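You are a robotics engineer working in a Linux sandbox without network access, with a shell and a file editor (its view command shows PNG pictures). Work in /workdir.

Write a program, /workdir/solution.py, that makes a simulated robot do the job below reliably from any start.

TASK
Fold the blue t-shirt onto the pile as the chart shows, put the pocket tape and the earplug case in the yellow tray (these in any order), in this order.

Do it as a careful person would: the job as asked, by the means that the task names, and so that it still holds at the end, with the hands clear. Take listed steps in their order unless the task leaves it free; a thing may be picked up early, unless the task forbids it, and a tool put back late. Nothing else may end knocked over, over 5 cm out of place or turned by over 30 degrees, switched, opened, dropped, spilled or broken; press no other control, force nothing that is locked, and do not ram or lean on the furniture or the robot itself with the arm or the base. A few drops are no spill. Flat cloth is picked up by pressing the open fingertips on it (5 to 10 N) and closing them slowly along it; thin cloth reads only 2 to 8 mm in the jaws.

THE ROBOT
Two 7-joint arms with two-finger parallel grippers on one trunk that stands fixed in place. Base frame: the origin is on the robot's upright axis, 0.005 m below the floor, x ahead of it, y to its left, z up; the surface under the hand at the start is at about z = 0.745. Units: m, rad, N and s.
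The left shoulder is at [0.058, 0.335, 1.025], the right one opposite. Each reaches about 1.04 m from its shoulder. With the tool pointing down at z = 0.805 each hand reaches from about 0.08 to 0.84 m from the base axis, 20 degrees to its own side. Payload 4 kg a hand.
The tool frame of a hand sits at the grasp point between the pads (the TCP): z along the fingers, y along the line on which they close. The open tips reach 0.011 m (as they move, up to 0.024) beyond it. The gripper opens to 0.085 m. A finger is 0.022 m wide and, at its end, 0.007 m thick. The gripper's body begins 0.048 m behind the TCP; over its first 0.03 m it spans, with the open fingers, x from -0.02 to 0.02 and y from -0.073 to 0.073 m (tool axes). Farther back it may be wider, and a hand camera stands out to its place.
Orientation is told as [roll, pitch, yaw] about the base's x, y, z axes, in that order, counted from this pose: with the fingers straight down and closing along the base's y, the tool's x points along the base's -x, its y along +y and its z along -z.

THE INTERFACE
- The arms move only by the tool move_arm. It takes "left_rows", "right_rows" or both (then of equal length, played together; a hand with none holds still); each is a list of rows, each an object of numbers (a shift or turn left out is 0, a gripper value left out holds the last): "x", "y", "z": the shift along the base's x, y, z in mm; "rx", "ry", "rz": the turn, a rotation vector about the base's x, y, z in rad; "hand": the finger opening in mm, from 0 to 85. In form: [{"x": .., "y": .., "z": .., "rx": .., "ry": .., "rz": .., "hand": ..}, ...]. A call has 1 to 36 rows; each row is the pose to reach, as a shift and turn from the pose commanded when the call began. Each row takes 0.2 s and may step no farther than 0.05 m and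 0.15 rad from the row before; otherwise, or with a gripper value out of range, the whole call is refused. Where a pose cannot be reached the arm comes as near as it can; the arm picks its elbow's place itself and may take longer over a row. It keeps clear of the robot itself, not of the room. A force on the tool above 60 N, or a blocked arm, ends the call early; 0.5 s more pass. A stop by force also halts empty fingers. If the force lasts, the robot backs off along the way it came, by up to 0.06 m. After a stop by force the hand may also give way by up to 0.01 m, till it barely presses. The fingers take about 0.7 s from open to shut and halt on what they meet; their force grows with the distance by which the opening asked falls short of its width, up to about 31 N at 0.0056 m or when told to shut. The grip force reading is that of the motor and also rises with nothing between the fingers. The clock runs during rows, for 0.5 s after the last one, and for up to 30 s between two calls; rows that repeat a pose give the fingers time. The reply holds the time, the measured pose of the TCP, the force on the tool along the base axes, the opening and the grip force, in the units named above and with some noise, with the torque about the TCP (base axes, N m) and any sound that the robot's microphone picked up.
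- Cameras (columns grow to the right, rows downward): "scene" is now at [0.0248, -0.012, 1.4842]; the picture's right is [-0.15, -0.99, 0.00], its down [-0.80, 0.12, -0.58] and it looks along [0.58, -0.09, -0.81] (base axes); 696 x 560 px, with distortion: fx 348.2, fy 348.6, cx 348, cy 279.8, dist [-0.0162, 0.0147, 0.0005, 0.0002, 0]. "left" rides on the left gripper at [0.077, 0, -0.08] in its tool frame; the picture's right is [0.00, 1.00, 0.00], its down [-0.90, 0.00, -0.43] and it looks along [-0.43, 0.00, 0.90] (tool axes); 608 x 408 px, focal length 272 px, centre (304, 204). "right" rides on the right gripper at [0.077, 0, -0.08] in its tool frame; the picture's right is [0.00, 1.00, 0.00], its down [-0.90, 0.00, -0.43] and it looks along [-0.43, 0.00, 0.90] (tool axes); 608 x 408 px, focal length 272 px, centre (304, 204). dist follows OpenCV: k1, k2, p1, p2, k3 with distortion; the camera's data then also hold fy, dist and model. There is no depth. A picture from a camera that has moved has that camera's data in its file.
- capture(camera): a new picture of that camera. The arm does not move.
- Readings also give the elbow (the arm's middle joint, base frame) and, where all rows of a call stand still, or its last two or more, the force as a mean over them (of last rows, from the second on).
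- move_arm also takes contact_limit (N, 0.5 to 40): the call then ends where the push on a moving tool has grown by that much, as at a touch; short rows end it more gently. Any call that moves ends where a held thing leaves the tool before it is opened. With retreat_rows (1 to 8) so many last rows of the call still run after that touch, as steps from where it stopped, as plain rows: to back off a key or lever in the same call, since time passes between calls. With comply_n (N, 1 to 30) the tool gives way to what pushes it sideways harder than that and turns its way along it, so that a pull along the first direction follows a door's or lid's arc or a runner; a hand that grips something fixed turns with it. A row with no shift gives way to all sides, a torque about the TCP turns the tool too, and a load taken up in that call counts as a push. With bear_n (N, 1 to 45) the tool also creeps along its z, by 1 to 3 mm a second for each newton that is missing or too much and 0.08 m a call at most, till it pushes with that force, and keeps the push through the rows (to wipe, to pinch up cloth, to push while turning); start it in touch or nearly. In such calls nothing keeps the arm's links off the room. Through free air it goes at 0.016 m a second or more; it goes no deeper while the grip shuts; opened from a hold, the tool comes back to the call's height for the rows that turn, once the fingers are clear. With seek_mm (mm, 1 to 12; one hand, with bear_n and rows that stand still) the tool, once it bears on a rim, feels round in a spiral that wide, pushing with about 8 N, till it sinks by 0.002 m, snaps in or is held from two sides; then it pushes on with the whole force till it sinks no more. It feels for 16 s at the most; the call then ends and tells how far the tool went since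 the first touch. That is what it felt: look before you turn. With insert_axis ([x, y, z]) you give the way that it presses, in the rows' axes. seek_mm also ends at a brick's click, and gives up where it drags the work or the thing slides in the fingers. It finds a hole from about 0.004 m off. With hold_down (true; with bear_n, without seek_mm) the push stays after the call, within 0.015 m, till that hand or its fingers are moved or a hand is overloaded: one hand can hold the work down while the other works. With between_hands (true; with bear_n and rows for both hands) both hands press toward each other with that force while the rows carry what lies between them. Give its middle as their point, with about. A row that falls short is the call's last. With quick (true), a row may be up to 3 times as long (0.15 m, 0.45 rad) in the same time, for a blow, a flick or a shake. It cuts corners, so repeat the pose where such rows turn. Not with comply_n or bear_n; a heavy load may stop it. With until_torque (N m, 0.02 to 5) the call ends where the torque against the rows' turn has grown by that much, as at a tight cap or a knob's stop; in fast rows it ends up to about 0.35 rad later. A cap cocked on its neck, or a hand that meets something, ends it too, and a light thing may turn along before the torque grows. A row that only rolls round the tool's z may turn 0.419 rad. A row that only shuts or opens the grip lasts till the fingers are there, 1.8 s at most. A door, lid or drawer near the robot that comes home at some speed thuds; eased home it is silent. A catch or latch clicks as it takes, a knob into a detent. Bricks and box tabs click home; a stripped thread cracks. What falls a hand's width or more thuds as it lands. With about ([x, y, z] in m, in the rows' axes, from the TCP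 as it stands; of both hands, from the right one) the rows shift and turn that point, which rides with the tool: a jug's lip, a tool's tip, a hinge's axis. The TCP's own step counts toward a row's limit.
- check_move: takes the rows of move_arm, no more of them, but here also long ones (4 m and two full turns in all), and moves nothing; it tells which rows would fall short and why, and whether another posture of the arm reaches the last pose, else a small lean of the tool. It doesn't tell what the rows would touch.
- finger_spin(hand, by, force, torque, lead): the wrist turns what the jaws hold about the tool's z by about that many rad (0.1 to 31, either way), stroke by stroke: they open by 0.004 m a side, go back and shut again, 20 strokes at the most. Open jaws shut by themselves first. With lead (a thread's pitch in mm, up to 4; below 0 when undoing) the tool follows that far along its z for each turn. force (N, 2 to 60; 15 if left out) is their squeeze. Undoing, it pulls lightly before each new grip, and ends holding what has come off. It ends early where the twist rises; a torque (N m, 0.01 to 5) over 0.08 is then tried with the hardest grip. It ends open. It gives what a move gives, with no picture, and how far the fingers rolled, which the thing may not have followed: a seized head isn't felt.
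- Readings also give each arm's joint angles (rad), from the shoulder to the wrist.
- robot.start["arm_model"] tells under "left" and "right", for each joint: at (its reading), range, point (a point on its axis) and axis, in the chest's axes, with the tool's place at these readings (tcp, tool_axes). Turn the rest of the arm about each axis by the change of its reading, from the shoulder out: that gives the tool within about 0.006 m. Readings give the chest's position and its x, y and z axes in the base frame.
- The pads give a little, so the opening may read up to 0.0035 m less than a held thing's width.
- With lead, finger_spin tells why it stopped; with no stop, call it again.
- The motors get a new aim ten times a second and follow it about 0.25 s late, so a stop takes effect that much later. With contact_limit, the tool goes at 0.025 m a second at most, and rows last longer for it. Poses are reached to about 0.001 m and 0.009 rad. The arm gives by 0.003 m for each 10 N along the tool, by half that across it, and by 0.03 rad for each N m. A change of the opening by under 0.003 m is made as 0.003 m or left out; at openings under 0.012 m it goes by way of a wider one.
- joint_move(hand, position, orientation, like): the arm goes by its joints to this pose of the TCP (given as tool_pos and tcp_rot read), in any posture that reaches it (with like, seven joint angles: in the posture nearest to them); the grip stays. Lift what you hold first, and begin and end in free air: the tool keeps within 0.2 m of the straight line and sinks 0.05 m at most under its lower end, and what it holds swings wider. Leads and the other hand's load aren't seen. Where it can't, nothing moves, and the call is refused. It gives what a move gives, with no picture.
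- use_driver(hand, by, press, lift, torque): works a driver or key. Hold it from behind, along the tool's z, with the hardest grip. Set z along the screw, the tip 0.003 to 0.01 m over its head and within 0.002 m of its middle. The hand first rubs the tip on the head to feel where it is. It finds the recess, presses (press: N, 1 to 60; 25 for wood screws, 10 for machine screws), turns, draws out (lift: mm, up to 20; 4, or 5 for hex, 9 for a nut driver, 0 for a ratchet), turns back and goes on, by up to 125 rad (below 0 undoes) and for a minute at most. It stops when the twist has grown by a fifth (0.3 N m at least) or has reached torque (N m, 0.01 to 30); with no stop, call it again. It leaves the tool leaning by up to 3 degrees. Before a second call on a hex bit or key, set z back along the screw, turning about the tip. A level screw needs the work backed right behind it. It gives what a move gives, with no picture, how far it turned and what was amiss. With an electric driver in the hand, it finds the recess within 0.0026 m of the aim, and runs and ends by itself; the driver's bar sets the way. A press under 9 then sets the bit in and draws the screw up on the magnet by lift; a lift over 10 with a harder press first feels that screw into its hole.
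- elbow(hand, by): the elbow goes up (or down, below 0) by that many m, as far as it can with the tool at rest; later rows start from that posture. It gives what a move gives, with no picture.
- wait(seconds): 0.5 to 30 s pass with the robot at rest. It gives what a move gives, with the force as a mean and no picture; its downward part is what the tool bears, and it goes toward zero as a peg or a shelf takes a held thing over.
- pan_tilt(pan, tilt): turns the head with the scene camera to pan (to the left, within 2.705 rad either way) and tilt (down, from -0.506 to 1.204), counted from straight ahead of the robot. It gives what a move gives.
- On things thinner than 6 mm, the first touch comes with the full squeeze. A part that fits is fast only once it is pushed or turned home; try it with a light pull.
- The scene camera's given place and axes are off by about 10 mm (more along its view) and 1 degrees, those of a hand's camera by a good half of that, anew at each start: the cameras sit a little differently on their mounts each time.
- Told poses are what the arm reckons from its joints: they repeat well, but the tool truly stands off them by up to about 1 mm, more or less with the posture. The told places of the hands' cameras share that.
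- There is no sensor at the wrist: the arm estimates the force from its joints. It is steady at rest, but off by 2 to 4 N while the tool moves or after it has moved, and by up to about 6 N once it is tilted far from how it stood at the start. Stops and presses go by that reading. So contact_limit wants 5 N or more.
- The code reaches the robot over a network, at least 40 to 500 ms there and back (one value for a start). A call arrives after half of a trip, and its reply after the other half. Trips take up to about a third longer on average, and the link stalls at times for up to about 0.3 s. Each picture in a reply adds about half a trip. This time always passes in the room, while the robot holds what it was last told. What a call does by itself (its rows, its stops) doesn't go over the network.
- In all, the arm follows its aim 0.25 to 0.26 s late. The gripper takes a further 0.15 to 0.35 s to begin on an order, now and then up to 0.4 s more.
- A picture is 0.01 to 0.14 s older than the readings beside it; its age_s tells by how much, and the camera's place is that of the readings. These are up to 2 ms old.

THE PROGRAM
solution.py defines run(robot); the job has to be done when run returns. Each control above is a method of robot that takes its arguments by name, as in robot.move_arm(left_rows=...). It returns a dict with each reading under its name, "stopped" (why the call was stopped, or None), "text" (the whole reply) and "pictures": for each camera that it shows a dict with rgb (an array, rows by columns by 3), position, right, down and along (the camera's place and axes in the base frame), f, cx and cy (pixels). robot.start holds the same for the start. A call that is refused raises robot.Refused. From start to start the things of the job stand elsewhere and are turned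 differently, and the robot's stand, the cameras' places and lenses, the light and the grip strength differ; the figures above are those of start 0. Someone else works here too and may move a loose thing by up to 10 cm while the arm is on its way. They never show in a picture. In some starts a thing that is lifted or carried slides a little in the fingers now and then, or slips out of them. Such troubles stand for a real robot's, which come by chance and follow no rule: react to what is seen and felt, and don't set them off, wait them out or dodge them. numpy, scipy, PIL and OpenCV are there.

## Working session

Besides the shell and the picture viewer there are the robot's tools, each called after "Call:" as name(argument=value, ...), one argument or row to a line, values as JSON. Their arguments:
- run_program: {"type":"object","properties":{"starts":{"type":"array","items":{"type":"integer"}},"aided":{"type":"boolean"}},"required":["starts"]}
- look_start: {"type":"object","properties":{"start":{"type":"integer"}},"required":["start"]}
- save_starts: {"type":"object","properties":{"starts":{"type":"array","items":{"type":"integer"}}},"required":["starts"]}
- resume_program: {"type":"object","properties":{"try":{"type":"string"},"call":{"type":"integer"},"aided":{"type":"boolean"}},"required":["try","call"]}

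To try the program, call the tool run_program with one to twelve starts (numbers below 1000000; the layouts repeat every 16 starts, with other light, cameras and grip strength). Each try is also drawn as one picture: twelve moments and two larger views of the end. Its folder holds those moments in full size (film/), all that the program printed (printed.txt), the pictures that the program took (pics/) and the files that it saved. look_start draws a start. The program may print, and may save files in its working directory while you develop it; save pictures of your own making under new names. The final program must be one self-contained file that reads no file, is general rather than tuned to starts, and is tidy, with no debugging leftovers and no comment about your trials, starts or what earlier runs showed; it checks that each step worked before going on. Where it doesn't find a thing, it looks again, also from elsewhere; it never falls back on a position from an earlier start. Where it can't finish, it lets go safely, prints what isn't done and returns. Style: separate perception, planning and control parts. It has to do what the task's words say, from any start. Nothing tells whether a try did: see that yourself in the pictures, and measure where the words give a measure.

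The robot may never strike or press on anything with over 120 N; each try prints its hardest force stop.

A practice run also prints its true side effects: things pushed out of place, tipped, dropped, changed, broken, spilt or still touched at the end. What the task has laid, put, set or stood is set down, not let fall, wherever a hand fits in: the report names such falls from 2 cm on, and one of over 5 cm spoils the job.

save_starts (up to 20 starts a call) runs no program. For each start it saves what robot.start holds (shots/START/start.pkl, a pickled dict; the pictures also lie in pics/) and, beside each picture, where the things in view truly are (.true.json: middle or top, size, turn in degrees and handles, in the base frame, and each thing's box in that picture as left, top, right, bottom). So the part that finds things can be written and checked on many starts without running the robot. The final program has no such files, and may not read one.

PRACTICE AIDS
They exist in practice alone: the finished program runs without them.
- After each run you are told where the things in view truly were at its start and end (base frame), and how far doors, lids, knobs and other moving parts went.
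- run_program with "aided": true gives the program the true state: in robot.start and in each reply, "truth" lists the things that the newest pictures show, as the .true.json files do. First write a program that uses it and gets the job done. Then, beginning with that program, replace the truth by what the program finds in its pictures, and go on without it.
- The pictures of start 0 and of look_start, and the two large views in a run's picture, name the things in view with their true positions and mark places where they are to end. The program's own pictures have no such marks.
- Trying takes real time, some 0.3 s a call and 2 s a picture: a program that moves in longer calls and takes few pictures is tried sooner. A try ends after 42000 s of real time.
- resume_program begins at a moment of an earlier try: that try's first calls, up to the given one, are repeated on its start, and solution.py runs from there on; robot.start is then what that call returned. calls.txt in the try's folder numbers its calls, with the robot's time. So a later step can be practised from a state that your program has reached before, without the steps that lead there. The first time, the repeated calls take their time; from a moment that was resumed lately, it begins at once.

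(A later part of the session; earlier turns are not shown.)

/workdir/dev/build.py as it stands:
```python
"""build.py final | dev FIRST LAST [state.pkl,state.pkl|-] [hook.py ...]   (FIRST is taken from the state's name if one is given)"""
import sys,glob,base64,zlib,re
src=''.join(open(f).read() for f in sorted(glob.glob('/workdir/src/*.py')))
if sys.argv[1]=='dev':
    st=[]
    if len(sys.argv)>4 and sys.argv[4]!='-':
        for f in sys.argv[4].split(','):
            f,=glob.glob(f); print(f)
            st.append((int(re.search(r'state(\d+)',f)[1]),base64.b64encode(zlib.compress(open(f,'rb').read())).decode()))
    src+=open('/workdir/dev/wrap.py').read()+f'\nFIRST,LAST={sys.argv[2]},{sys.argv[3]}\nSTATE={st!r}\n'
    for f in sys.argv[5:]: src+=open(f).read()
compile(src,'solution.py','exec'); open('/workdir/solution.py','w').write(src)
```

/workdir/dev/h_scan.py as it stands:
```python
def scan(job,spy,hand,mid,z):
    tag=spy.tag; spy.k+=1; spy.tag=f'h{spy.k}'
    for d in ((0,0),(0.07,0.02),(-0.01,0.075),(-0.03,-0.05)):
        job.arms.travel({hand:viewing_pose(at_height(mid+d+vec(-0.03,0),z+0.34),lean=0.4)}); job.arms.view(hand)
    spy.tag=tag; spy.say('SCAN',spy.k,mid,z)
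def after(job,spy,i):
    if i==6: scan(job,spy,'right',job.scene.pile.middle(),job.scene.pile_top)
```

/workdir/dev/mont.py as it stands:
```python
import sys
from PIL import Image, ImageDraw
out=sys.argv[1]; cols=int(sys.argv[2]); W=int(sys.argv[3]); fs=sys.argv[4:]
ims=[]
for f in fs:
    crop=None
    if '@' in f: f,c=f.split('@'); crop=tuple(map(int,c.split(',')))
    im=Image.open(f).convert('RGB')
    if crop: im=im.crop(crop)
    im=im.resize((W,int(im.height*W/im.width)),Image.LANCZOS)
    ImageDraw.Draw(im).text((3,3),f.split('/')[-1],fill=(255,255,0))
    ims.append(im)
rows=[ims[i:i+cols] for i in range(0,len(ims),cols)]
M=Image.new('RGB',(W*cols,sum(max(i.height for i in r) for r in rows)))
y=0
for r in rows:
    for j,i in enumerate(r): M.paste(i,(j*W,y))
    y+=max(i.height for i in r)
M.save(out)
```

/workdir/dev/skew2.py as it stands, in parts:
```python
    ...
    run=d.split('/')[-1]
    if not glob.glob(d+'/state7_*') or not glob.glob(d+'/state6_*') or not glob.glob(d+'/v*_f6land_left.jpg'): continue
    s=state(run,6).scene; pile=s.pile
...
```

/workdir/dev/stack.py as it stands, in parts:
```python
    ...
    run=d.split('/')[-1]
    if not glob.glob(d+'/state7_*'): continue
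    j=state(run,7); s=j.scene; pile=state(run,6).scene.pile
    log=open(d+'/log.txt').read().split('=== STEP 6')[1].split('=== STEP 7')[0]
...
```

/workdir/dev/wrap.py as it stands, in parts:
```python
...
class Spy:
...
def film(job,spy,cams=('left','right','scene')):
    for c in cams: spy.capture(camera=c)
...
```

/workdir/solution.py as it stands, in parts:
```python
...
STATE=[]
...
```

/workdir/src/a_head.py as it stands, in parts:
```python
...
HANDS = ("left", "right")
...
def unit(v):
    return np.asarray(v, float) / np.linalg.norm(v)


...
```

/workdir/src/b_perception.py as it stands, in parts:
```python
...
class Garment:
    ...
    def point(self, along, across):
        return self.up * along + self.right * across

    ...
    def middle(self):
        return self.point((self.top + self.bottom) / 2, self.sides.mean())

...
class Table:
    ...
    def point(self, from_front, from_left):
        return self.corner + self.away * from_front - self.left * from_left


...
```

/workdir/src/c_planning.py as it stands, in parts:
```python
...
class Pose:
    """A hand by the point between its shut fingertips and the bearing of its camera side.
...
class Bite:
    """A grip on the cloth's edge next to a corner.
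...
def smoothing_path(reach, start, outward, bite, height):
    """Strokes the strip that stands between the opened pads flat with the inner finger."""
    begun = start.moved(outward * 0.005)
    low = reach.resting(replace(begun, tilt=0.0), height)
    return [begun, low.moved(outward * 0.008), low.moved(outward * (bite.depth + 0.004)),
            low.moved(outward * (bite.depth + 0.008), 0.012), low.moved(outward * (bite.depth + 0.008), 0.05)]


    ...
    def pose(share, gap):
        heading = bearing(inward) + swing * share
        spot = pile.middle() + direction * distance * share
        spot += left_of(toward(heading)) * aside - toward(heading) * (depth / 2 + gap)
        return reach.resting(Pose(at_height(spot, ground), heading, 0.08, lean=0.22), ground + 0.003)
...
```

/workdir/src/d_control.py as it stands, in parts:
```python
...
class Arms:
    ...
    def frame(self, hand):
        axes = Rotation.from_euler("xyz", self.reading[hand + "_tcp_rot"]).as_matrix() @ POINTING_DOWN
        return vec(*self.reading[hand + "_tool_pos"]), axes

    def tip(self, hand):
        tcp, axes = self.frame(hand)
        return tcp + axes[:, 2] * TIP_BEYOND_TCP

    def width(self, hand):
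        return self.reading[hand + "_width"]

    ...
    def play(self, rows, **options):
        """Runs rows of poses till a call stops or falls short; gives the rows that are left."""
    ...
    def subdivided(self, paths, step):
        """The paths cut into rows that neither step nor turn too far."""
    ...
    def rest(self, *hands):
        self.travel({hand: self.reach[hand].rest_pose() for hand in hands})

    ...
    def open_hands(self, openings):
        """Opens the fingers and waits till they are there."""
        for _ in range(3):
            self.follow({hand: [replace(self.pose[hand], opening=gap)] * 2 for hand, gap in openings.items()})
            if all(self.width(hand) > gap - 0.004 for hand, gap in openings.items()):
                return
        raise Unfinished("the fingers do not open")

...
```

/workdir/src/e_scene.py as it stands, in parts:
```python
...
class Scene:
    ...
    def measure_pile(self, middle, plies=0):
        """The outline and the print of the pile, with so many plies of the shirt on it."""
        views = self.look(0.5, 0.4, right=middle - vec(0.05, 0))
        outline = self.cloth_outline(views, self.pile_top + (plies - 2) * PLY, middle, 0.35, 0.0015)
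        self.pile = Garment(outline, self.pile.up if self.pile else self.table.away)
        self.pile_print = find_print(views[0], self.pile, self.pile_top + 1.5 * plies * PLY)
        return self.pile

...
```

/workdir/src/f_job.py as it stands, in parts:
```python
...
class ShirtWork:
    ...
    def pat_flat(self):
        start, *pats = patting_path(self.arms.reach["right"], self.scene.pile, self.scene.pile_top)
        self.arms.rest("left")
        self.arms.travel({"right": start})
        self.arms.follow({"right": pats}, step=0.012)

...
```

```bash
cd /workdir; sed -i "s/if not glob.glob(d+'\/state7_\*') or not glob.glob(d+'\/state6_\*') or/if not glob.glob(d+'\/state6_*') or/" dev/skew2.py; python3 dev/skew2.py 043; for s in 77 79 82 84 87 81; do echo $s; grep -h "^HAN" runs/043_start$s/log.txt | sed -n '1,5p;8p' | cut -c1-170; done
```

```text
            centre  croff  shoff    crL    crR  hangL  hangR stripL stripR  sideL  sideR  leanL leanR0  leanR     wl     wr
043_start76   -5.6  -12.6   -5.8 -167.1 -181.4  249.2  262.6   73.2   72.2   19.5   21.2  -15.9    4.1    4.2    8.1    8.8
043_start77    9.0    7.8    3.9 -157.2 -149.0  241.0  233.2   81.8  106.4   11.0   26.3  -14.7    0.8    1.1    8.7    8.7
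043_start78    9.6   22.8  -16.3 -182.2 -167.4  266.2  251.2   62.6   73.3   21.1   16.5  -15.8    0.5    1.3    8.0    8.0
043_start79    8.5    4.1   -2.0 -173.9 -174.7  253.5  257.9   67.1   65.2   20.3   19.8   -8.7    3.0    3.3    9.1    8.7
043_start80    3.4    4.3   -5.9 -178.5 -169.3  260.5  253.9   69.6   70.9   16.5   30.5   -9.2    2.3    2.2    9.3    8.7
043_start81    1.8   -0.0   -9.7 -177.8 -178.6  260.8  261.7   75.4   72.6   18.2   11.4  -15.1    1.9    2.4    9.2    9.9
043_start82   10.4   12.9   -3.9 -174.4 -173.2  251.8  257.5   63.7   70.0   19.0   26.8   -2.6    2.3    2.4    9.1   10.1
043_start83   -1.8    2.7  -16.8 -177.0 -175.0  254.2  253.5   73.4   74.0    6.5   20.2   -5.6    2.6    2.2    8.0    8.8
043_start84   12.8   16.2   -0.7 -172.8 -159.7  257.3  242.2   72.6   79.4    6.9   18.8  -10.7    3.1    3.6    9.3    7.2
043_start85    0.7    7.0   -6.7 -185.2 -159.5  255.6  232.7   73.5   47.7   17.3   51.7   -6.9    3.2    3.4    9.2    7.6
043_start86    7.6   10.8   -6.4 -174.6 -165.8  253.2  251.3   73.9   63.0   14.5   21.6   -5.7    4.4    4.6    8.0    9.2
043_start87   15.0   17.9    5.0 -183.5 -179.9  264.5  260.6   68.7   64.4   12.1   28.3  -13.0    1.8    2.4    9.2    9.2
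mean           5.9    7.8   -5.4 -175.3 -169.5  255.6  251.5   71.3   71.6   15.2   24.4  -10.3    2.5    2.8    8.8    8.7
sd             6.0    9.0    6.5    7.3    9.3    6.6    9.9    5.1   13.0    4.8    9.7    4.4    1.1    1.0    0.5    0.8
corr          0.85   1.00   0.11  -0.36   0.35   0.46  -0.28  -0.44  -0.00  -0.17   0.04   0.12  -0.47  -0.35   0.13  -0.24
77
HANDS [[-237, -101, 300], [-237, 95, 300]]
HANG None [[-230, 8, 179]] [[-248, -119, 220], [-235, 140, 195], [-179, 145, 45], [-192, -132, 53]] [[-272, 8, 311]]
HANG None [[-233, 8, 179]] [[-249, -119, 220], [-235, 143, 135], [-186, 145, 44], [-197, -131, 51]] [[-272, 8, 311]]
HANG None [[-232, 8, 179]] [[-249, -119, 220], [-234, 144, 135], [-185, 145, 44], [-196, -132, 52]] [[-272, 8, 311]]
HANG None [[-232, 8, 179]] [[-248, -119, 220], [-237, 140, 150], [-184, 145, 45], [-195, -132, 52]] [[-272, 8, 311]]
HANG None [[-232, 8, 179]] [[-249, -119, 220], [-237, 140, 150], [-184, 145, 45], [-196, -132, 52]] [[-272, 8, 311]]
79
HANDS [[-235, -100, 294], [-235, 97, 298]]
HANG None [[-235, 9, 176]] [[-184, -110, 39], [-246, -119, 309], [-237, 137, 158], [-183, 136, 36]] [[-269, 9, 315]]
HANG None [[-231, 8, 176]] [[-179, -112, 40], [-246, -119, 309], [-235, 135, 218], [-174, 135, 38]] [[-269, 9, 315]]
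HANG None [[-228, 9, 176]] [[-174, -112, 42], [-246, -120, 309], [-236, 133, 233], [-169, 135, 39]] [[-269, 9, 315]]
HANG None [[-229, 9, 176]] [[-173, -112, 42], [-246, -120, 309], [-237, 133, 233], [-170, 135, 39]] [[-269, 9, 315]]
HANG None [[-232, 9, 176]] [[-178, -112, 40], [-246, -120, 308], [-236, 135, 218], [-175, 135, 38]] [[-269, 9, 315]]
82
HANDS [[-236, -109, 295], [-237, 93, 300]]
HANG None [[-232, 8, 178]] [[-240, -127, 313], [-246, 142, 85], [-194, 141, 58], [-173, -117, 45]] [[-262, 10, 305]]
HANG None [[-233, 8, 178]] [[-240, -127, 313], [-248, 142, 86], [-197, 142, 58], [-174, -117, 45]] [[-262, 10, 305]]
HANG None [[-233, 8, 178]] [[-240, -127, 313], [-248, 142, 86], [-197, 142, 58], [-173, -116, 45]] [[-262, 10, 305]]
HANG None [[-233, 8, 178]] [[-240, -127, 313], [-248, 142, 86], [-196, 142, 58], [-173, -117, 45]] [[-262, 10, 305]]
HANG None [[-233, 8, 178]] [[-240, -127, 313], [-248, 142, 86], [-196, 142, 58], [-173, -117, 45]] [[-262, 10, 305]]
84
HANDS [[-236, -102, 300], [-235, 91, 297]]
HANG None [[-227, 9, 178]] [[-237, -125, 281], [-238, 140, 132], [-179, 143, 68], [-170, -119, 55]] [[-267, -3, 317]]
HANG None [[-230, 10, 178]] [[-237, -125, 281], [-242, 140, 132], [-185, 143, 67], [-176, -118, 53]] [[-266, -3, 317]]
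HANG None [[-229, 10, 178]] [[-237, -125, 281], [-241, 140, 132], [-184, 143, 68], [-174, -118, 54]] [[-266, -3, 317]]
HANG None [[-229, 9, 178]] [[-237, -125, 281], [-241, 140, 132], [-183, 143, 68], [-173, -118, 54]] [[-267, -3, 317]]
HANG None [[-229, 10, 178]] [[-237, -125, 281], [-241, 140, 132], [-184, 143, 68], [-174, -118, 54]] [[-266, -3, 317]]
87
HANDS [[-235, -100, 296], [-233, 95, 296]]
HANG None [[-234, 12, 173]] [[-184, -110, 49], [-233, -126, 305], [-240, 152, 55], [-206, 148, 43]] [[-262, 5, 305]]
HANG None [[-236, 13, 173]] [[-185, -109, 49], [-233, -126, 305], [-249, 142, 52], [-207, 148, 43]] [[-263, 4, 305]]
HANG None [[-234, 14, 173]] [[-181, -109, 49], [-233, -126, 305], [-238, 152, 55], [-203, 148, 43]] [[-263, 4, 305]]
HANG None [[-231, 13, 173]] [[-176, -109, 50], [-233, -126, 305], [-244, 137, 169], [-198, 148, 44]] [[-263, 4, 305]]
HANG None [[-231, 13, 173]] [[-177, -109, 50], [-233, -126, 305], [-234, 151, 55], [-199, 149, 43]] [[-263, 4, 305]]
81
HANDS [[-235, -109, 298], [-235, 98, 298]]
HANG None [[-236, 3, 175]] [[-247, -130, 261], [-260, 139, 48], [-222, 142, 60], [-195, -128, 37]] [[-261, 1, 304]]
HANG None [[-231, 3, 175]] [[-246, -130, 260], [-248, 137, 60], [-209, 141, 61], [-186, -130, 38]] [[-260, 1, 304]]
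HANG None [[-229, 3, 175]] [[-245, -130, 260], [-244, 138, 60], [-206, 142, 47], [-181, -130, 39]] [[-260, 0, 305]]
HANG None [[-231, 2, 175]] [[-246, -130, 260], [-249, 137, 60], [-211, 141, 61], [-187, -130, 38]] [[-260, 0, 305]]
HANG None [[-232, 2, 176]] [[-246, -130, 261], [-250, 137, 60], [-212, 141, 61], [-188, -131, 39]] [[-260, 1, 305]]
```

```bash
cd /workdir && sed -i "s/if not glob.glob(d+'\/state7_\*'): continue/if not glob.glob(d+'\/v*_f6land_left.jpg'): continue/; s/j=state(run,7)/j=state(run,7 if glob.glob(d+'\/state7_*') else 6)/" dev/stack.py; python3 dev/stack.py 043 | cut -c1-230; cat dev/drag.py | head -30; grep -h "LAND s6" runs/043_start77/log.txt
```

```text
043_start76 pile 0.351 0.270 stack 0.360 0.287 corners [[155, -129], [-167, -151], [-181, 126], [153, 118]] hem [[125, -49], [127, 59]] neck [162, 1] top 31 true pile [[2, 0]]
043_start77 pile 0.354 0.271 stack 0.354 0.271 corners [[-157, -133], [-149, 149], [191, 121], [166, -113]] hem [[124, -38], [88, 114]] neck [171, 15] top 40 true pile [[-3, -5]]
043_start78 pile 0.351 0.270 stack 0.358 0.277 corners [[147, -131], [-182, -108], [-167, 153], [157, 99]] hem [[110, -68], [107, 36]] neck [154, -9] top 42 true pile [[2, 1]]
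043_start79 pile 0.351 0.269 stack 0.353 0.280 corners [[147, -121], [-174, -138], [-175, 146], [148, 117]] hem [[115, -37], [78, 106]] neck [150, 14] top 37 true pile [[-1, -1]]
043_start80 pile 0.352 0.269 stack 0.364 0.282 corners [[152, -126], [-179, -134], [-169, 142], [155, 114]] hem [[116, -70], [105, 46]] neck [162, -3] top 36 true pile [[-2, -7]]
043_start81 pile 0.352 0.271 stack 0.363 0.280 corners [[-178, -138], [-179, 138], [156, 109], [158, -129]] hem [[127, -50], [83, 75]] neck [154, 2] top 35 true pile [[2, -1]]
043_start82 pile 0.352 0.270 stack 0.357 0.287 corners [[141, -129], [-174, -125], [-173, 151], [154, 121]] hem [[115, -52], [82, 118]] neck [155, 3] top 36 true pile [[-3, -5]]
043_start83 pile 0.350 0.270 stack 0.350 0.269 corners [[151, -129], [-177, -129], [-175, 134], [152, 95]] hem [[112, -23], [115, 36]] neck [146, -11] top 38 true pile [[4, -1]]
043_start84 pile 0.350 0.269 stack 0.349 0.285 corners [[157, -111], [-173, -121], [-160, 154], [162, 109]] hem [[120, -31], [66, 135]] neck [143, -9] top 34 true pile [[4, -4]]
043_start85 pile 0.349 0.269 stack 0.350 0.281 corners [[144, -140], [-185, -130], [-160, 144], [121, 127]] hem [[114, -55], [86, 77]] neck [144, -19] top 35 true pile [[1, -1]]
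043_start86 pile 0.351 0.270 stack 0.357 0.275 corners [[153, -125], [-175, -127], [-166, 149], [148, 112]] hem [[116, -33], [87, 113]] neck [153, 3] top 36 true pile [[1, 0]]
043_start87 pile 0.351 0.269 stack 0.362 0.284 corners [[150, -113], [-184, -119], [-180, 155], [145, 123]] hem [[116, -50], [75, 130]] neck [153, 8] top 32 true pile [[-3, 0]]
exec(open('/workdir/dev/lib.py').read())
import ast
for d in sorted(glob.glob(f'/workdir/runs/{sys.argv[1]}*')):
    run=d.split('/')[-1]
    if not glob.glob(d+'/state6_*'): continue
    j=state(run,6); pile=j.scene.pile; top=j.scene.pile_top
    full=open(d+'/log.txt').read(); log=full.split('=== STEP 6')[1].split('=== STEP 7')[0]
    t=ast.literal_eval(re.search(r'true blue t-shirt (.*)',log)[1])
    loc=lambda p:np.round((np.array(p)[...,:2]-pile.middle())@np.column_stack([pile.up,pile.right])*1e3).astype(int)
    m=re.search(r'LAND s6 (\[\[.*\]\]) (.*)',log)
    v=re.search('VARIANT.*',full)
    if m:
        c=ast.literal_eval(m[1]); print(run,v and v[0],'bundle %.3f %.3f'%(j.scene.shirt.length,j.scene.shirt.width),'sleeves at land',loc(c[2:]).tolist(),'shift',(loc(t['own_corners'][2:])-loc(c[2:])).tolist(),'pile h %.1f'%((top-j.scene.ground)*1e3), 'top',round((t['top_z']-top)*1e3))
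LAND s6 [[0.622, -0.361, 0.834], [0.578, -0.515, 0.799], [0.553, -0.326, 0.813], [0.533, -0.45, 0.808]] [0.577, -0.401, 0.834]
```

View /tmp/a.png

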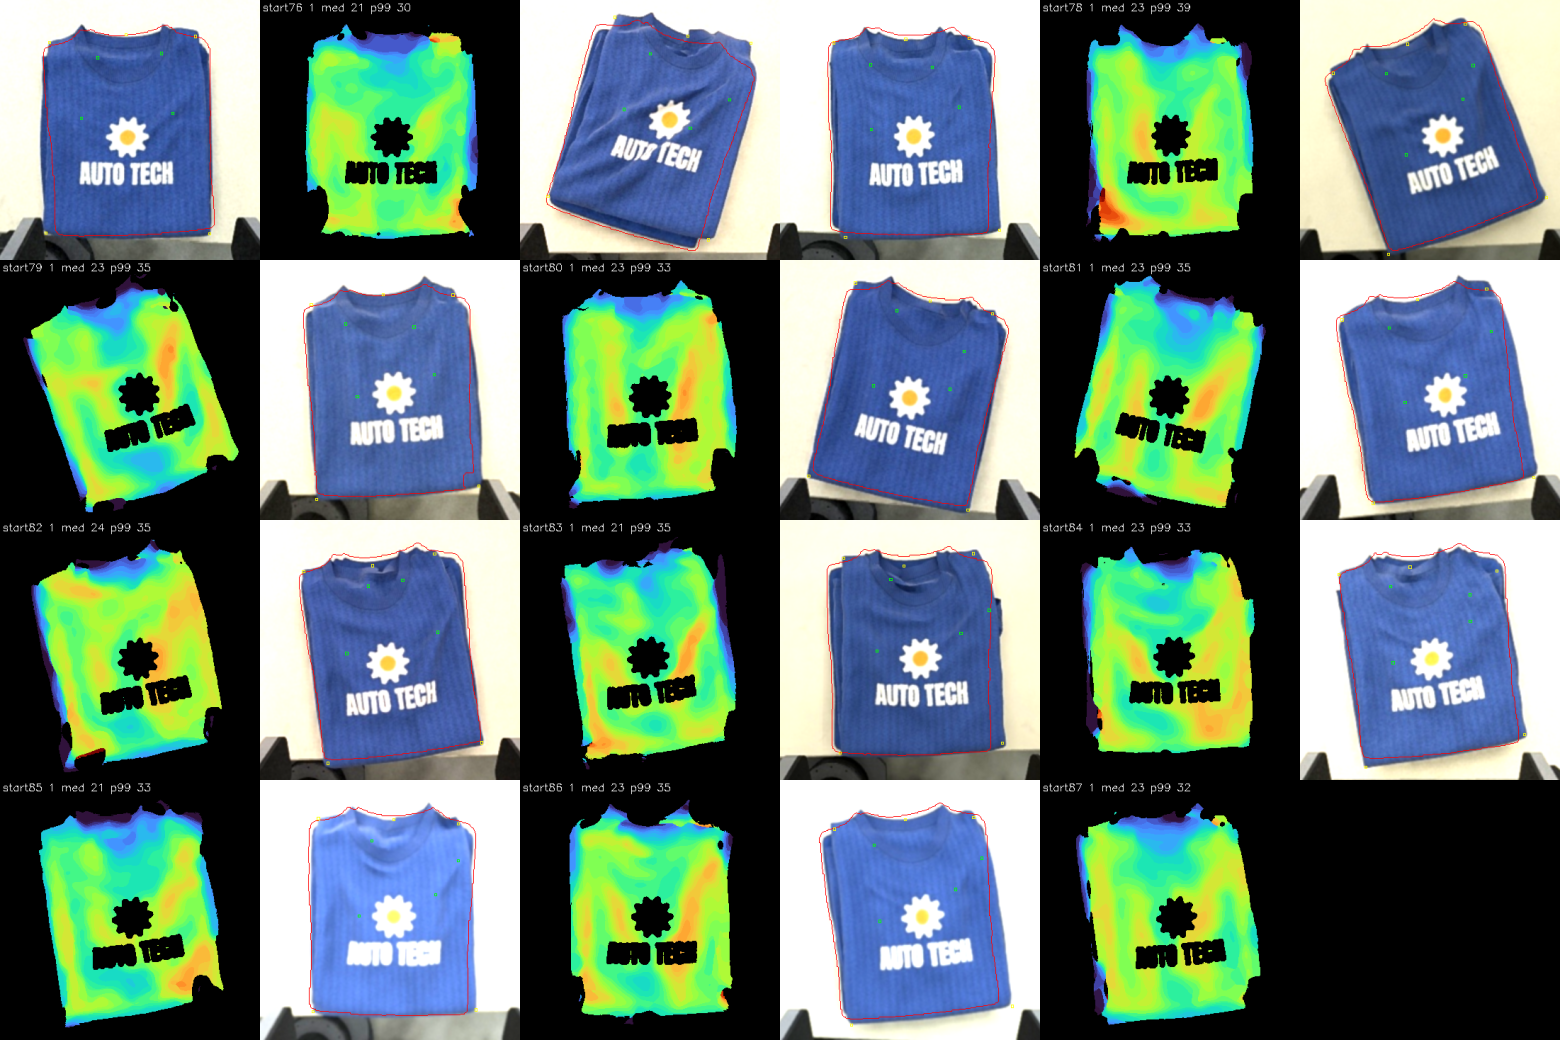

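```bash
cd /workdir; python3 dev/drag.py 043; sed -n '/=== STEP 6/,$p' runs/043_start77/log.txt | grep -v "^HAN" | cut -c1-150 | sed -n '12,62p'; python3 dev/mont.py /tmp/a.png 4 460 runs/043_start*/v*_f6land_right.jpg
```

```text
043_start76 None bundle 0.375 0.287 sleeves at land [[24, -81], [26, 74]] shift [[0, -1], [-1, 0]] pile h 38.5 top 31
043_start77 None bundle 0.380 0.285 sleeves at land [[3, -57], [20, 67]] shift [[18, 5], [3, -3]] pile h 37.0 top 40
043_start78 None bundle 0.378 0.275 sleeves at land [[0, -66], [40, 84]] shift [[0, 0], [0, -1]] pile h 38.3 top 42
043_start79 None bundle 0.375 0.282 sleeves at land [[-24, -52], [30, 72]] shift [[-1, 0], [0, -2]] pile h 38.3 top 37
043_start80 None bundle 0.382 0.284 sleeves at land [[-8, -56], [21, 76]] shift [[0, 0], [1, 0]] pile h 36.5 top 36
043_start81 None bundle 0.377 0.277 sleeves at land [[-4, -61], [16, 65]] shift [[-1, -1], [0, 0]] pile h 37.2 top 35
043_start82 None bundle 0.380 0.287 sleeves at land [[-13, -45], [14, 63]] shift [[-1, 0], [1, 0]] pile h 38.0 top 36
043_start83 None bundle 0.376 0.271 sleeves at land [[4, -73], [21, 84]] shift [[0, -1], [-1, -1]] pile h 37.9 top 38
043_start84 None bundle 0.376 0.280 sleeves at land [[0, -55], [26, 85]] shift [[-1, -1], [1, 1]] pile h 38.7 top 34
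043_start85 None bundle 0.379 0.290 sleeves at land [[132, -448], [-26, -450]] shift [[-146, 383], [67, 523]] pile h 38.3 top 35
043_start86 None bundle 0.372 0.278 sleeves at land [[-11, -53], [26, 77]] shift [[0, 0], [2, 0]] pile h 37.0 top 36
043_start87 None bundle 0.376 0.282 sleeves at land [[-12, -53], [28, 80]] shift [[-1, 0], [-1, 0]] pile h 38.3 top 32
      r [0.412, 0.19, 0.8729] F [-0.4, -0.8, -0.2] w 0.0853 g 0.0 q [ 1.   1.3 -0.7  0.4  0.9  1.9 -0.9]
180 joint_move t=400.8 real=2807 {'hand': 'right'}
      r [0.412, 0.1901, 0.8716] F [-1.3, -1.6, -0.8] w 0.0853 g 0.2 q [ 1.   1.3 -0.7  0.4  0.9  1.9 -0.9]
181 move_arm t=402.3 real=2808 {'left_rows': 2, 'right_rows': 2}
      l [0.6235, 0.195, 0.8428] F [-1.5, 1.5, -1.7] w 0.0853 g 0.1 q [-0.5  1.1 -1.1  1.4  0.6  1.  -0.5]
      r [0.4117, 0.1905, 0.8432] F [0.3, -1.5, -2.4] w 0.0853 g 0.0 q [ 1.   1.3 -0.7  0.4  0.9  1.8 -1. ]
182 capture left
183 capture right
184 move_arm t=405.4 real=2812 {'left_rows': 4, 'right_rows': 4}
      l [0.6251, 0.1977, 0.782] F [-1.7, 2.1, 1.4] w 0.0853 g 0.1 q [-0.5  1.2 -1.   1.4  0.6  0.9 -0.5]
      r [0.4094, 0.1915, 0.783] F [-0.8, -2.2, -0.2] w 0.0853 g 0.1 q [ 1.   1.4 -0.6  0.5  0.9  1.8 -1. ]
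185 move_arm t=406.9 real=2813 {'left_rows': 3, 'right_rows': 3, 'bear_n': 7}
      l [0.6252, 0.1974, 0.78] F [-1.2, 2.9, 3.5] w 0.0853 g 0.0 q [-0.5  1.2 -1.   1.4  0.6  0.9 -0.5]
      r [0.4084, 0.1906, 0.7794] F [-0.4, 1.4, 4.8] w 0.0856 g 0.7 q [ 1.   1.4 -0.6  0.5  0.9  1.7 -1. ]
186 move_arm t=408.4 real=2814 {'left_rows': 3, 'right_rows': 3, 'bear_n': 7}
      l [0.626, 0.1978, 0.7787] F [-3.5, 4.5, 5.6] w 0.0856 g 0.1 q [-0.5  1.2 -1.   1.4  0.6  0.9 -0.5]
      r [0.4086, 0.1907, 0.7778] F [-2.2, 1.0, 4.4] w 0.0861 g 1.7 q [ 1.   1.4 -0.6  0.5  0.9  1.7 -1. ]
187 move_arm t=414.2 real=3048 {'left_rows': 21, 'right_rows': 21, 'bear_n': 7}
      l [0.6273, 0.1366, 0.7783] F [-2.2, 3.5, 6.1] w 0.0099 g 28.9 q [-0.3  1.2 -0.9  1.4  0.6  0.9 -0.6]
      r [0.4283, 0.1322, 0.7795] F [0.0, -0.6, 8.5] w 0.0099 g 26.6 q [ 0.8  1.2 -0.6  0.9  0.8  1.5 -1.1]
188 move_arm t=415.5 real=3117 {'left_rows': 2, 'right_rows': 2}
      l [0.6264, 0.137, 0.7878] F [-2.1, 2.4, -2.1] w 0.0087 g 25.6 q [-0.3  1.1 -0.9  1.3  0.6  0.9 -0.6]
      r [0.4268, 0.1307, 0.7885] F [-0.6, 0.8, -0.3] w 0.0093 g 24.4 q [ 0.8  1.2 -0.6  0.9  0.8  1.5 -1.1]
189 capture left
190 capture right
191 move_arm t=418.6 real=3311 {'left_rows': 5, 'right_rows': 5}
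      l [0.6289, 0.0732, 0.8883] F [0.0, 1.6, -1.2] w 0.0087 g 25.2 q [ 0.1  1.  -0.8  1.   0.6  1.4 -0.8]
      r [0.4311, 0.07, 0.8896] F [1.6, -0.8, -1.6] w 0.0087 g 23.0 q [ 0.4  0.9 -0.9  1.4  0.7  1.2 -1. ]
192 move_arm t=423.4 real=3483 {'left_rows': 19, 'right_rows': 19}
      l [0.3358, -0.2137, 1.1106] F [1.4, -0.3, -0.4] w 0.0087 g 24.5 q [ 1.   0.8 -0.6  0.4  0.5  1.9 -2.5]
      r [0.2797, -0.4032, 1.1108] F [1.7, 0.5, -0.4] w 0.0084 g 22.2 q [-1.5  0.8 -2.3  1.8  0.6  1.9  0.7]
193 capture scene
194 capture left
195 capture left
196 capture left
197 wait t=428.3 real=3625 {'seconds': 1.5}
198 capture left
199 capture right
200 capture scene
201 move_arm t=435.8 real=3879 {'left_rows': 20, 'right_rows': 20}
      l [0.6357, -0.3, 0.8299] F [-3.8, 2.1, -0.4] w 0.0087 g 24.5 q [ 0.7  1.3 -0.5  0.4  0.6  1.  -2.2]
      r [0.587, -0.4946, 0.8337] F [0.4, -0.1, 4.8] w 0.0087 g 22.8 q [-0.9  1.3 -1.5  1.4  1.3  1.5  1.1]
202 capture left
203 capture right
LAND s6 [[0.622, -0.361, 0.834], [0.578, -0.515, 0.799], [0.553, -0.326, 0.813], [0.533, -0.45, 0.808]] [0.577, -0.401, 0.834]
204 move_arm t=438.4 real=3968 {'left_rows': 2, 'right_rows': 2}
      l [0.6368, -0.2993, 0.8294] F [-1.6, 1.1, -1.0] w 0.0275 g 0.1 q [ 0.7  1.3 -0.5  0.4  0.6  1.  -2.3]
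      r [0.5861, -0.4954, 0.8327] F [0.7, -1.2, -0.2] w 0.0275 g 0.4 q [-0.9  1.3 -1.5  1.4  1.3  1.5  1.1]
205 move_arm t=441.5 real=4028 {'left_rows': 11, 'right_rows': 11}
      l [0.7451, -0.3162, 0.8918] F [-1.3, 1.3, -3.1] w 0.0275 g 0.1 q [ 0.7  1.3 -0.5  0.5  0.7  0.6 -2.3]
      r [0.6936, -0.5427, 0.8883] F [1.0, 0.1, -0.4] w 0.0275 g 0.1 q [-0.6  1.3 -1.5  0.7  1.3  1.7  1.5]
```

View /tmp/a.png

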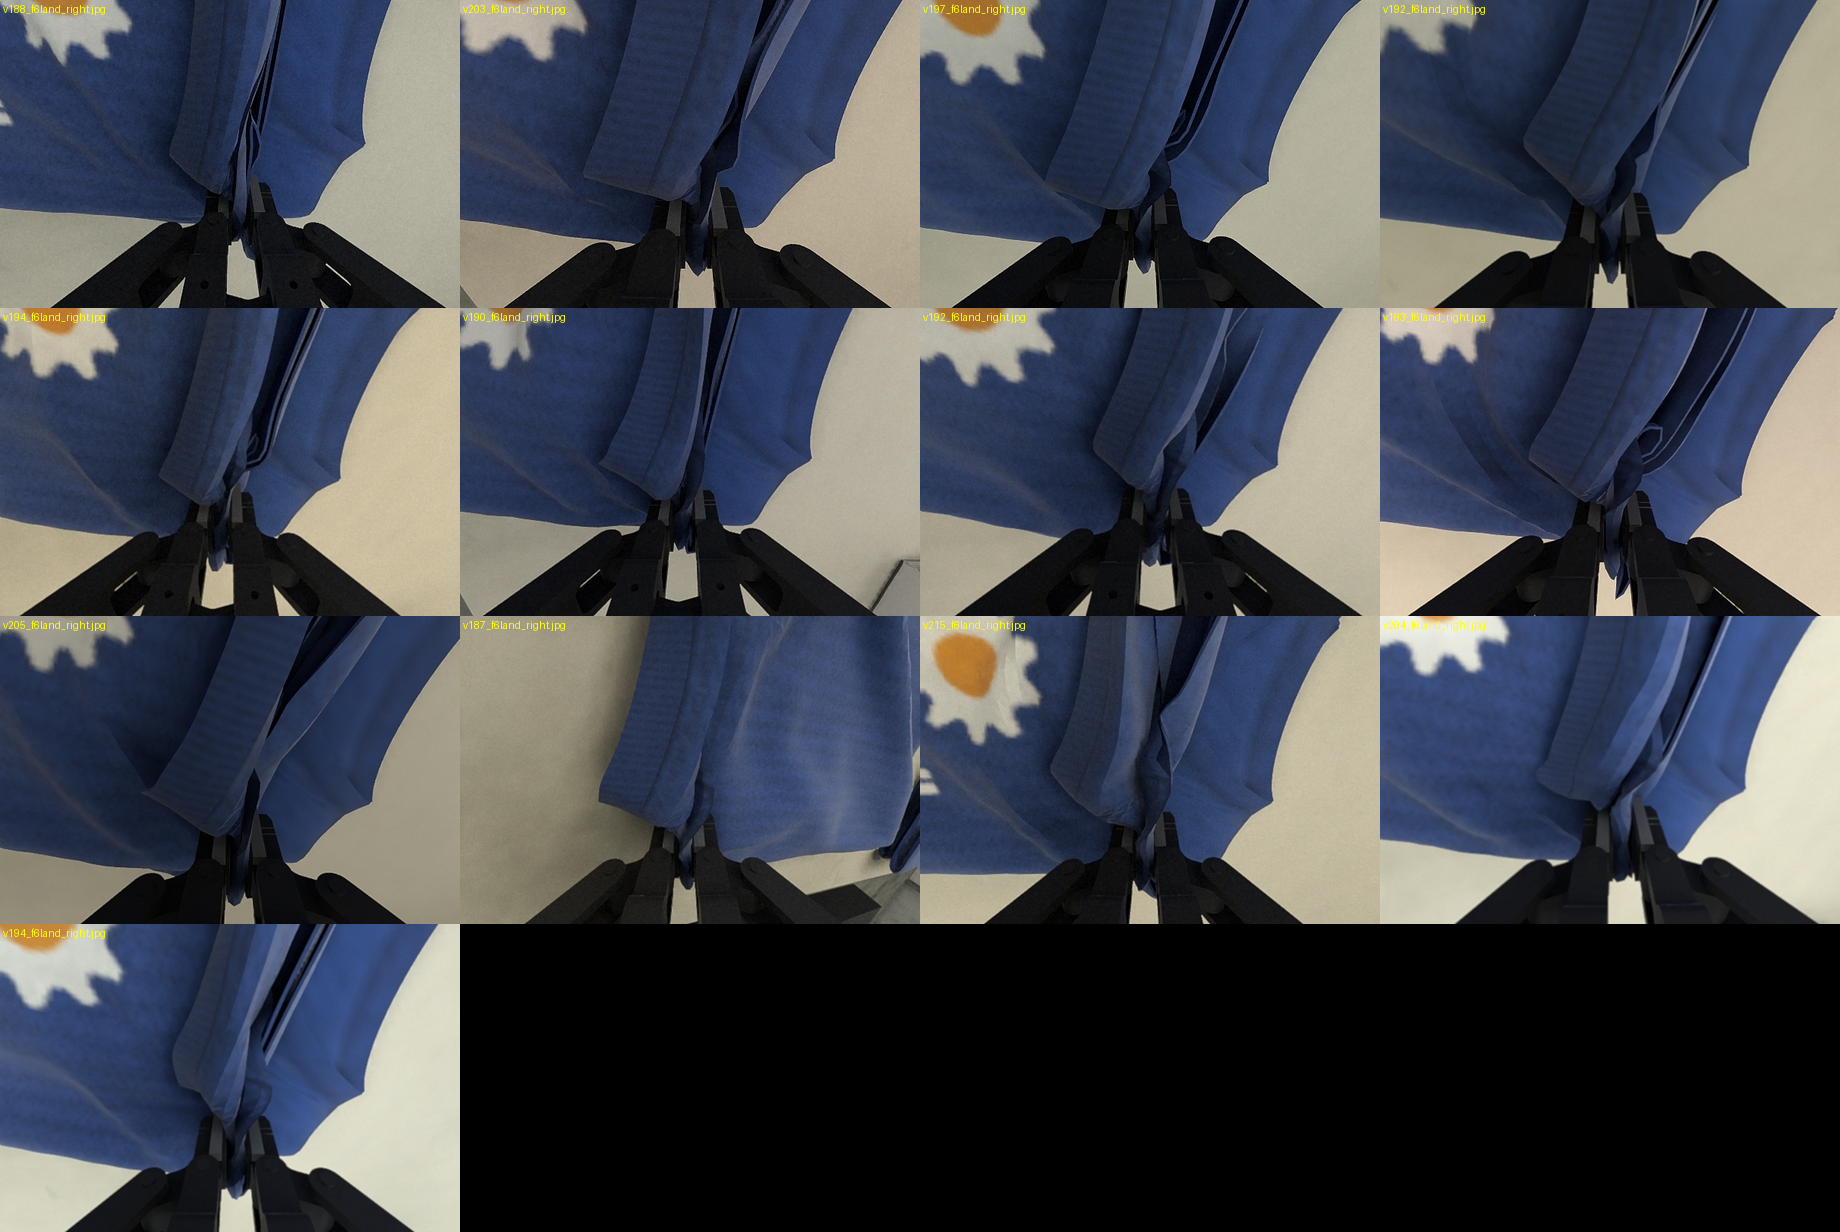

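```bash
cd /workdir && cat > dev/h_rel2.py <<'E'
def run(robot):
    spy=Spy(robot); spy.ground=0.74; spy.tag='r'
    job=pickle.loads(zlib.decompress(base64.b64decode(STATE[0][1])))
    arms=job.arms; arms.robot=spy; arms.reading=spy.wait(seconds=0.5); pile=job.scene.pile; top=job.scene.pile_top
    for h in HANDS:
        hd,tilt,lean=Rotation.from_matrix(arms.frame(h)[1]@np.diag([1.0,-1,-1])).as_euler('ZXY')
        print(h,arms.tip(h),hd,tilt,-lean,arms.width(h),arms.reading[h+'_grip_force'],arms.reading[h+'_force'])
        arms.pose[h]=Pose(arms.tip(h),hd,0.0,lean=-lean if h=='right' else 0.0)
    outward={'left':unit(pile.point(1,-0.12)),'right':unit(pile.point(1,0.12))}
    bite=Bite(None,None,None,0.104,4)
    loc=lambda p:np.round(np.column_stack([(np.array(p)[:,:2]-pile.middle())@np.column_stack([pile.up,pile.right]),np.array(p)[:,2]-top])*1e3).astype(int).tolist()
    def report(name):
        t=spy.truth['blue t-shirt']; print(name,'tip',loc([arms.tip('right')]),'F',arms.reading['right_force'],'mid',loc([t['centre']]),'neck',loc([t['neck']]),'corners',loc(t['corners']))
    film(job,spy,('right',)); report('land')
    arms.open_hands(dict.fromkeys(HANDS,GAP))
    paths={h:release_variant(arms.reach[h],arms.pose[h],outward[h],bite,top) for h in HANDS}
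    rows=arms.subdivided(paths,STEP)
    for i in range(0,len(rows),SPLIT):
        arms.play(rows[i:i+SPLIT]); film(job,spy,('right',)); report(f'row {i+SPLIT}')
    if PAT: job.work.pat_flat()
    else: arms.rest('left')
    job.scene.measure_pile(pile.middle(),4); report('end')
E
cat > dev/h_v.py <<'E'
SPLIT=40; GAP=0.028; STEP=0.02; PAT=True
def release_variant(reach,start,outward,bite,top): return smoothing_path(reach,start,outward,bite,top+0.028)
E
python3 dev/build.py dev 0 0 'runs/043_start77/state6_*' dev/h_scan.py dev/h_rel2.py dev/h_v.py; sed -n 200,206p runs/043_start77/calls.txt
```

```text
runs/043_start77/state6_call175.pkl
200 430.0 s capture
201 435.8 s move_arm
202 436.2 s capture
203 436.8 s capture
204 438.4 s move_arm
205 441.5 s move_arm
206 448.1 s move_arm
```

Call:
resume_program(
  try="043_start77",
  call=201,
  aided=true,
)

```text
start 77: the program ran to its end; ended at 482 s after 13 calls; force stops 0; side effects: ww tray was pushed out of place; ww pile was pushed out of place; picture: runs/044_start77/film.png
truly, at the start (base frame, m): blue t-shirt middle [0.714, -0.199, 0.752], its own corners (two of the hem, then the upper outer ends) [[0.962, -0.567, 0.752], [0.465, -0.566, 0.752], [0.352, -0.016, 0.751], [1.076, -0.017, 0.751]], the middle of its top edge [0.714, 0.114, 0.751], 100% lying open; pocket tape middle [0.372, 0.381, 0.763], turned -125.0 degrees; yellow tray top [0.519, 0.226, 0.754], turned -90.0 degrees; earplug case middle [0.449, 0.094, 0.76], turned 162.0 degrees; yellow tray middle [0.519, 0.226, 0.765], turned -90.0 degrees
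truly, at the end (base frame, m): blue t-shirt middle [0.517, -0.383, 0.8], its own corners (two of the hem, then the upper outer ends) [[0.658, -0.383, 0.804], [0.581, -0.515, 0.804], [0.553, -0.325, 0.811], [0.538, -0.455, 0.807]], the middle of its top edge [0.686, -0.439, 0.791], 28% lying open; pocket tape middle [0.694, 0.342, 0.763], turned -90.0 degrees; yellow tray top [0.841, 0.36, 0.754], turned -90.0 degrees; earplug case middle [0.693, 0.403, 0.76], turned -90.0 degrees; folded t-shirt middle [0.532, -0.374, 0.779], turned -107.0 degrees; folded t-shirt middle [0.544, -0.378, 0.759], turned -109.0 degrees
left [ 0.642 -0.307  0.81 ] 1.3229418036993223 -0.39431333656001044 -0.25386083448799424 0.0087 22.2 [-3.0, 0.5, 1.2]
right [ 0.587 -0.494  0.809] 1.5425546558254397 -0.0019996390103786954 0.01900003799091876 0.0084 25.0 [0.0, 0.5, 2.5]
land tip [[84, 94, 22]] F [0.0, 0.5, 2.5] mid [[-22, 8, 16]] neck [[48, 6, 46]] corners [[-167, -138, 7], [-168, 149, 21], [102, 128, 25], [95, -124, 16]]
row 40 tip [[200, 108, 76]] F [0.8, -1.0, -1.7] mid [[-15, 8, 14]] neck [[163, 12, 4]] corners [[-167, -138, 9], [-164, 149, 23], [164, 116, 15], [163, -108, 21]]
end tip [[-77, 24, 338]] F [0.9, -0.1, -0.8] mid [[-15, 8, 13]] neck [[163, 12, 4]] corners [[-167, -138, 10], [-167, 148, 18], [164, 116, 15], [163, -108, 21]]
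```

```bash
cd /workdir; for r in 026 027 028 029; do python3 dev/drag.py $r | sed 's/None bundle//; s/sleeves at land//' | cut -c1-140; done; grep -h -B4 "capture left" runs/043_start*/log.txt | grep -A2 "'left_rows': \(19\|20\|21\), 'right_rows': \(19\|20\|21\)}" | grep "^      r" | cut -c1-80 | awk '$4+0<0.86'
```

```text
026_start49 VARIANT 0.066 0.092 bundle 0.376 0.276  [[-5, -449], [-157, -413]] shift [[21, 383], [164, 477]] pile h 36.8 top 39
026_start50 VARIANT 0.072 0.103 bundle 0.387 0.280  [[107, -434], [-56, -435]] shift [[-104, 358], [68, 499]] pile h 37.6 top 34
026_start51 VARIANT 0.057 0.0769 bundle 0.372 0.291  [[104, -439], [-43, -444]] shift [[-94, 376], [66, 502]] pile h 37.9 top 40
026_start52 VARIANT 0.057 0.0769 bundle 0.372 0.279  [[56, -435], [-91, -404]] shift [[-44, 372], [99, 469]] pile h 39.0 top 36
026_start53 VARIANT 0.066 0.092 bundle 0.383 0.285  [[135, -438], [-13, -445]] shift [[-103, 371], [10, 493]] pile h 38.9 top 38
026_start54 VARIANT 0.066 0.092 bundle 0.384 0.283  [[69, -445], [-78, -424]] shift [[-71, 404], [77, 488]] pile h 38.0 top 38
026_start55 VARIANT 0.066 0.092 bundle 0.372 0.279  [[-1, -73], [21, 68]] shift [[1, -1], [0, 0]] pile h 37.0 top 35
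026_start56 VARIANT 0.072 0.103 bundle 0.385 0.278  [[0, -58], [8, 70]] shift [[-1, -1], [0, 0]] pile h 37.4 top 36
026_start57 VARIANT 0.057 0.0769 bundle 0.369 0.272  [[26, -76], [33, 72]] shift [[-1, 0], [0, 0]] pile h 38.3 top 41
026_start60 VARIANT 0.057 0.0769 bundle 0.375 0.269  [[90, -441], [-83, -447]] shift [[-73, 354], [93, 517]] pile h 38.0 top 35
026_start62 VARIANT 0.066 0.092 bundle 0.376 0.275  [[11, -70], [12, 74]] shift [[0, 0], [0, 0]] pile h 37.2 top 36
026_start63 VARIANT 0.072 0.103 bundle 0.389 0.277  [[-3, -48], [10, 76]] shift [[1, -1], [0, 0]] pile h 38.3 top 41
027_start48 VARIANT 3.2 bundle 0.378 0.276  [[13, -72], [-5, 59]] shift [[-1, 1], [-1, -1]] pile h 37.2 top 33
027_start49 VARIANT 3.2 bundle 0.367 0.269  [[8, -74], [16, 83]] shift [[1, -1], [0, -2]] pile h 38.7 top 35
027_start50 VARIANT 3.2 bundle 0.381 0.281  [[10, -78], [17, 67]] shift [[7, 0], [2, -1]] pile h 37.4 top 33
027_start51 VARIANT 2.5 bundle 0.373 0.287  [[-6, -56], [13, 68]] shift [[-1, 0], [0, 0]] pile h 38.3 top 33
027_start52 VARIANT 2.5 bundle 0.372 0.278  [[-8, -53], [5, 74]] shift [[-2, -1], [1, 1]] pile h 38.2 top 35
027_start53 VARIANT 2.5 bundle 0.379 0.288  [[-12, -61], [20, 67]] shift [[1, 0], [0, -1]] pile h 38.5 top 36
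027_start54 VARIANT 2.5 bundle 0.386 0.277  [[6, -72], [5, 60]] shift [[-1, 1], [-1, 0]] pile h 37.7 top 35
027_start58 VARIANT 3.2 bundle 0.377 0.277  [[27, -73], [28, 83]] shift [[1, -1], [2, 0]] pile h 37.3 top 34
027_start59 VARIANT 3.2 bundle 0.378 0.273  [[1, -65], [7, 79]] shift [[0, -1], [0, -1]] pile h 36.8 top 38
027_start60 VARIANT 3.2 bundle 0.379 0.270  [[103, -440], [-71, -449]] shift [[-74, 354], [92, 525]] pile h 37.4 top 40
027_start61 VARIANT 3.2 bundle 0.374 0.279  [[-9, -60], [29, 78]] shift [[0, 1], [0, 0]] pile h 39.0 top 33
028_start48 VARIANT one bundle 0.379 0.276  [[117, -434], [-34, -429]] shift [[-87, 375], [60, 485]] pile h 38.2 top 54
028_start49 VARIANT one bundle 0.374 0.273  [[12, -458], [-148, -434]] shift [[-4, 394], [173, 507]] pile h 38.2 top 37
028_start51 VARIANT both bundle 0.372 0.286  [[103, -433], [-47, -440]] shift [[-83, 375], [100, 513]] pile h 37.9 top 42
028_start52 VARIANT both bundle 0.372 0.280  [[60, -427], [-95, -420]] shift [[-60, 363], [135, 496]] pile h 36.8 top 43
028_start54 VARIANT both bundle 0.379 0.284  [[53, -440], [-101, -427]] shift [[-10, 386], [149, 510]] pile h 37.8 top 54
028_start55 VARIANT both bundle 0.369 0.274  [[140, -431], [-21, -459]] shift [[-90, 373], [84, 539]] pile h 38.1 top 61
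028_start56 VARIANT one bundle 0.378 0.279  [[113, -440], [-40, -443]] shift [[25, 366], [81, 487]] pile h 38.4 top 60
028_start57 VARIANT one bundle 0.376 0.278  [[30, -436], [-128, -418]] shift [[9, 375], [246, 498]] pile h 38.1 top 37
028_start59 VARIANT one bundle 0.380 0.279  [[-3, -447], [-166, -413]] shift [[42, 391], [286, 501]] pile h 36.8 top 40
028_start60 VARIANT one bundle 0.379 0.267  [[109, -440], [-66, -453]] shift [[-102, 365], [79, 533]] pile h 37.9 top 35
028_start62 VARIANT one bundle 0.372 0.270  [[63, -442], [-103, -436]] shift [[-47, 379], [181, 527]] pile h 37.1 top 38
028_start63 VARIANT one bundle 0.385 0.280  [[193, -442], [35, -475]] shift [[-171, 375], [40, 555]] pile h 38.3 top 51
029_start48 VARIANT 0.03 right bundle 0.384 0.269  [[110, -453], [-24, -425]] shift [[-87, 386], [53, 488]] pile h 38.5 top 35
029_start49 VARIANT 0.024 left bundle 0.375 0.269  [[22, -455], [-153, -426]] shift [[23, 376], [203, 517]] pile h 37.7 top 33
029_start51 VARIANT 0.03 left bundle 0.377 0.274  [[119, -425], [-62, -452]] shift [[-107, 329], [115, 520]] pile h 38.3 top 32
029_start52 VARIANT 0.03 left bundle 0.375 0.272  [[71, -419], [-110, -416]] shift [[-69, 333], [99, 471]] pile h 38.1 top 33
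029_start54 VARIANT 0.024 right bundle 0.384 0.279  [[60, -453], [-72, -435]] shift [[-57, 401], [106, 492]] pile h 36.9 top 36
029_start55 VARIANT 0.024 right bundle 0.382 0.276  [[126, -458], [-6, -438]] shift [[-107, 395], [42, 490]] pile h 38.7 top 35
029_start56 VARIANT 0.036 right bundle 0.386 0.274  [[90, -467], [-43, -447]] shift [[-72, 402], [67, 503]] pile h 38.6 top 34
029_start57 VARIANT 0.03 right bundle 0.377 0.276  [[28, -453], [-114, -412]] shift [[-10, 384], [137, 482]] pile h 37.6 top 37
029_start59 VARIANT 0.03 right bundle 0.380 0.272  [[-24, -462], [-165, -418]] shift [[42, 404], [194, 488]] pile h 36.8 top 41
029_start60 VARIANT 0.03 right bundle 0.380 0.280  [[117, -445], [-28, -431]] shift [[-75, 375], [42, 495]] pile h 37.1 top 34
029_start62 VARIANT 0.024 left bundle 0.374 0.273  [[61, -433], [-102, -427]] shift [[-8, 367], [154, 514]] pile h 38.4 top 32
029_start63 VARIANT 0.036 right bundle 0.390 0.267  [[214, -439], [64, -475]] shift [[-185, 372], [-32, 543]] pile h 38.3 top 33
      r [0.6334, -0.4826, 0.8163] F [-0.7, 1.8, 2.5] w 0.0088 g 31.2 q [-0.8  1.
      r [0.587, -0.4946, 0.8337] F [0.4, -0.1, 4.8] w 0.0087 g 22.8 q [-0.9  1.3
      r [0.6371, -0.4657, 0.8205] F [-0.3, 1.6, 0.5] w 0.008 g 31.3 q [-0.7  1.3
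      r [0.6467, -0.4181, 0.8225] F [-1.0, 0.5, 0.7] w 0.0087 g 19.9 q [-0.6  1.
      r [0.6065, -0.4265, 0.8264] F [1.0, -0.7, 3.0] w 0.0087 g 22.3 q [-0.7  1.
      r [0.5706, -0.5154, 0.8213] F [-1.6, -1.0, 2.4] w 0.0099 g 24.4 q [-0.9  1
      r [0.6151, -0.3805, 0.8256] F [-2.2, -0.3, 3.2] w 0.0101 g 14.7 q [-0.6  1
      r [0.6137, -0.3977, 0.8268] F [-0.1, 0.9, 1.5] w 0.0088 g 31.1 q [-0.7  1.
      r [0.6282, -0.4234, 0.8326] F [-1.3, -1.4, 1.8] w 0.0072 g 25.0 q [-0.7  1
      r [0.5969, -0.4255, 0.8244] F [-1.1, 1.1, 2.6] w 0.0076 g 25.8 q [-0.8  1.
      r [0.6012, -0.4017, 0.8189] F [0.0, 0.2, 2.1] w 0.0092 g 28.3 q [-0.7  1.3
      r [0.6043, -0.4713, 0.8255] F [-2.2, -0.5, 2.6] w 0.0092 g 26.2 q [-0.8  1
```

```bash
cd /workdir && sed -i 's/SPLIT=40; GAP=0.028; STEP=0.02; PAT=True/SPLIT=1; GAP=0.028; STEP=0.02; PAT=False/' dev/h_v.py
python3 dev/build.py dev 0 0 'runs/043_start77/state6_*' dev/h_scan.py dev/h_rel2.py dev/h_v.py
```

```text
runs/043_start77/state6_call175.pkl
```

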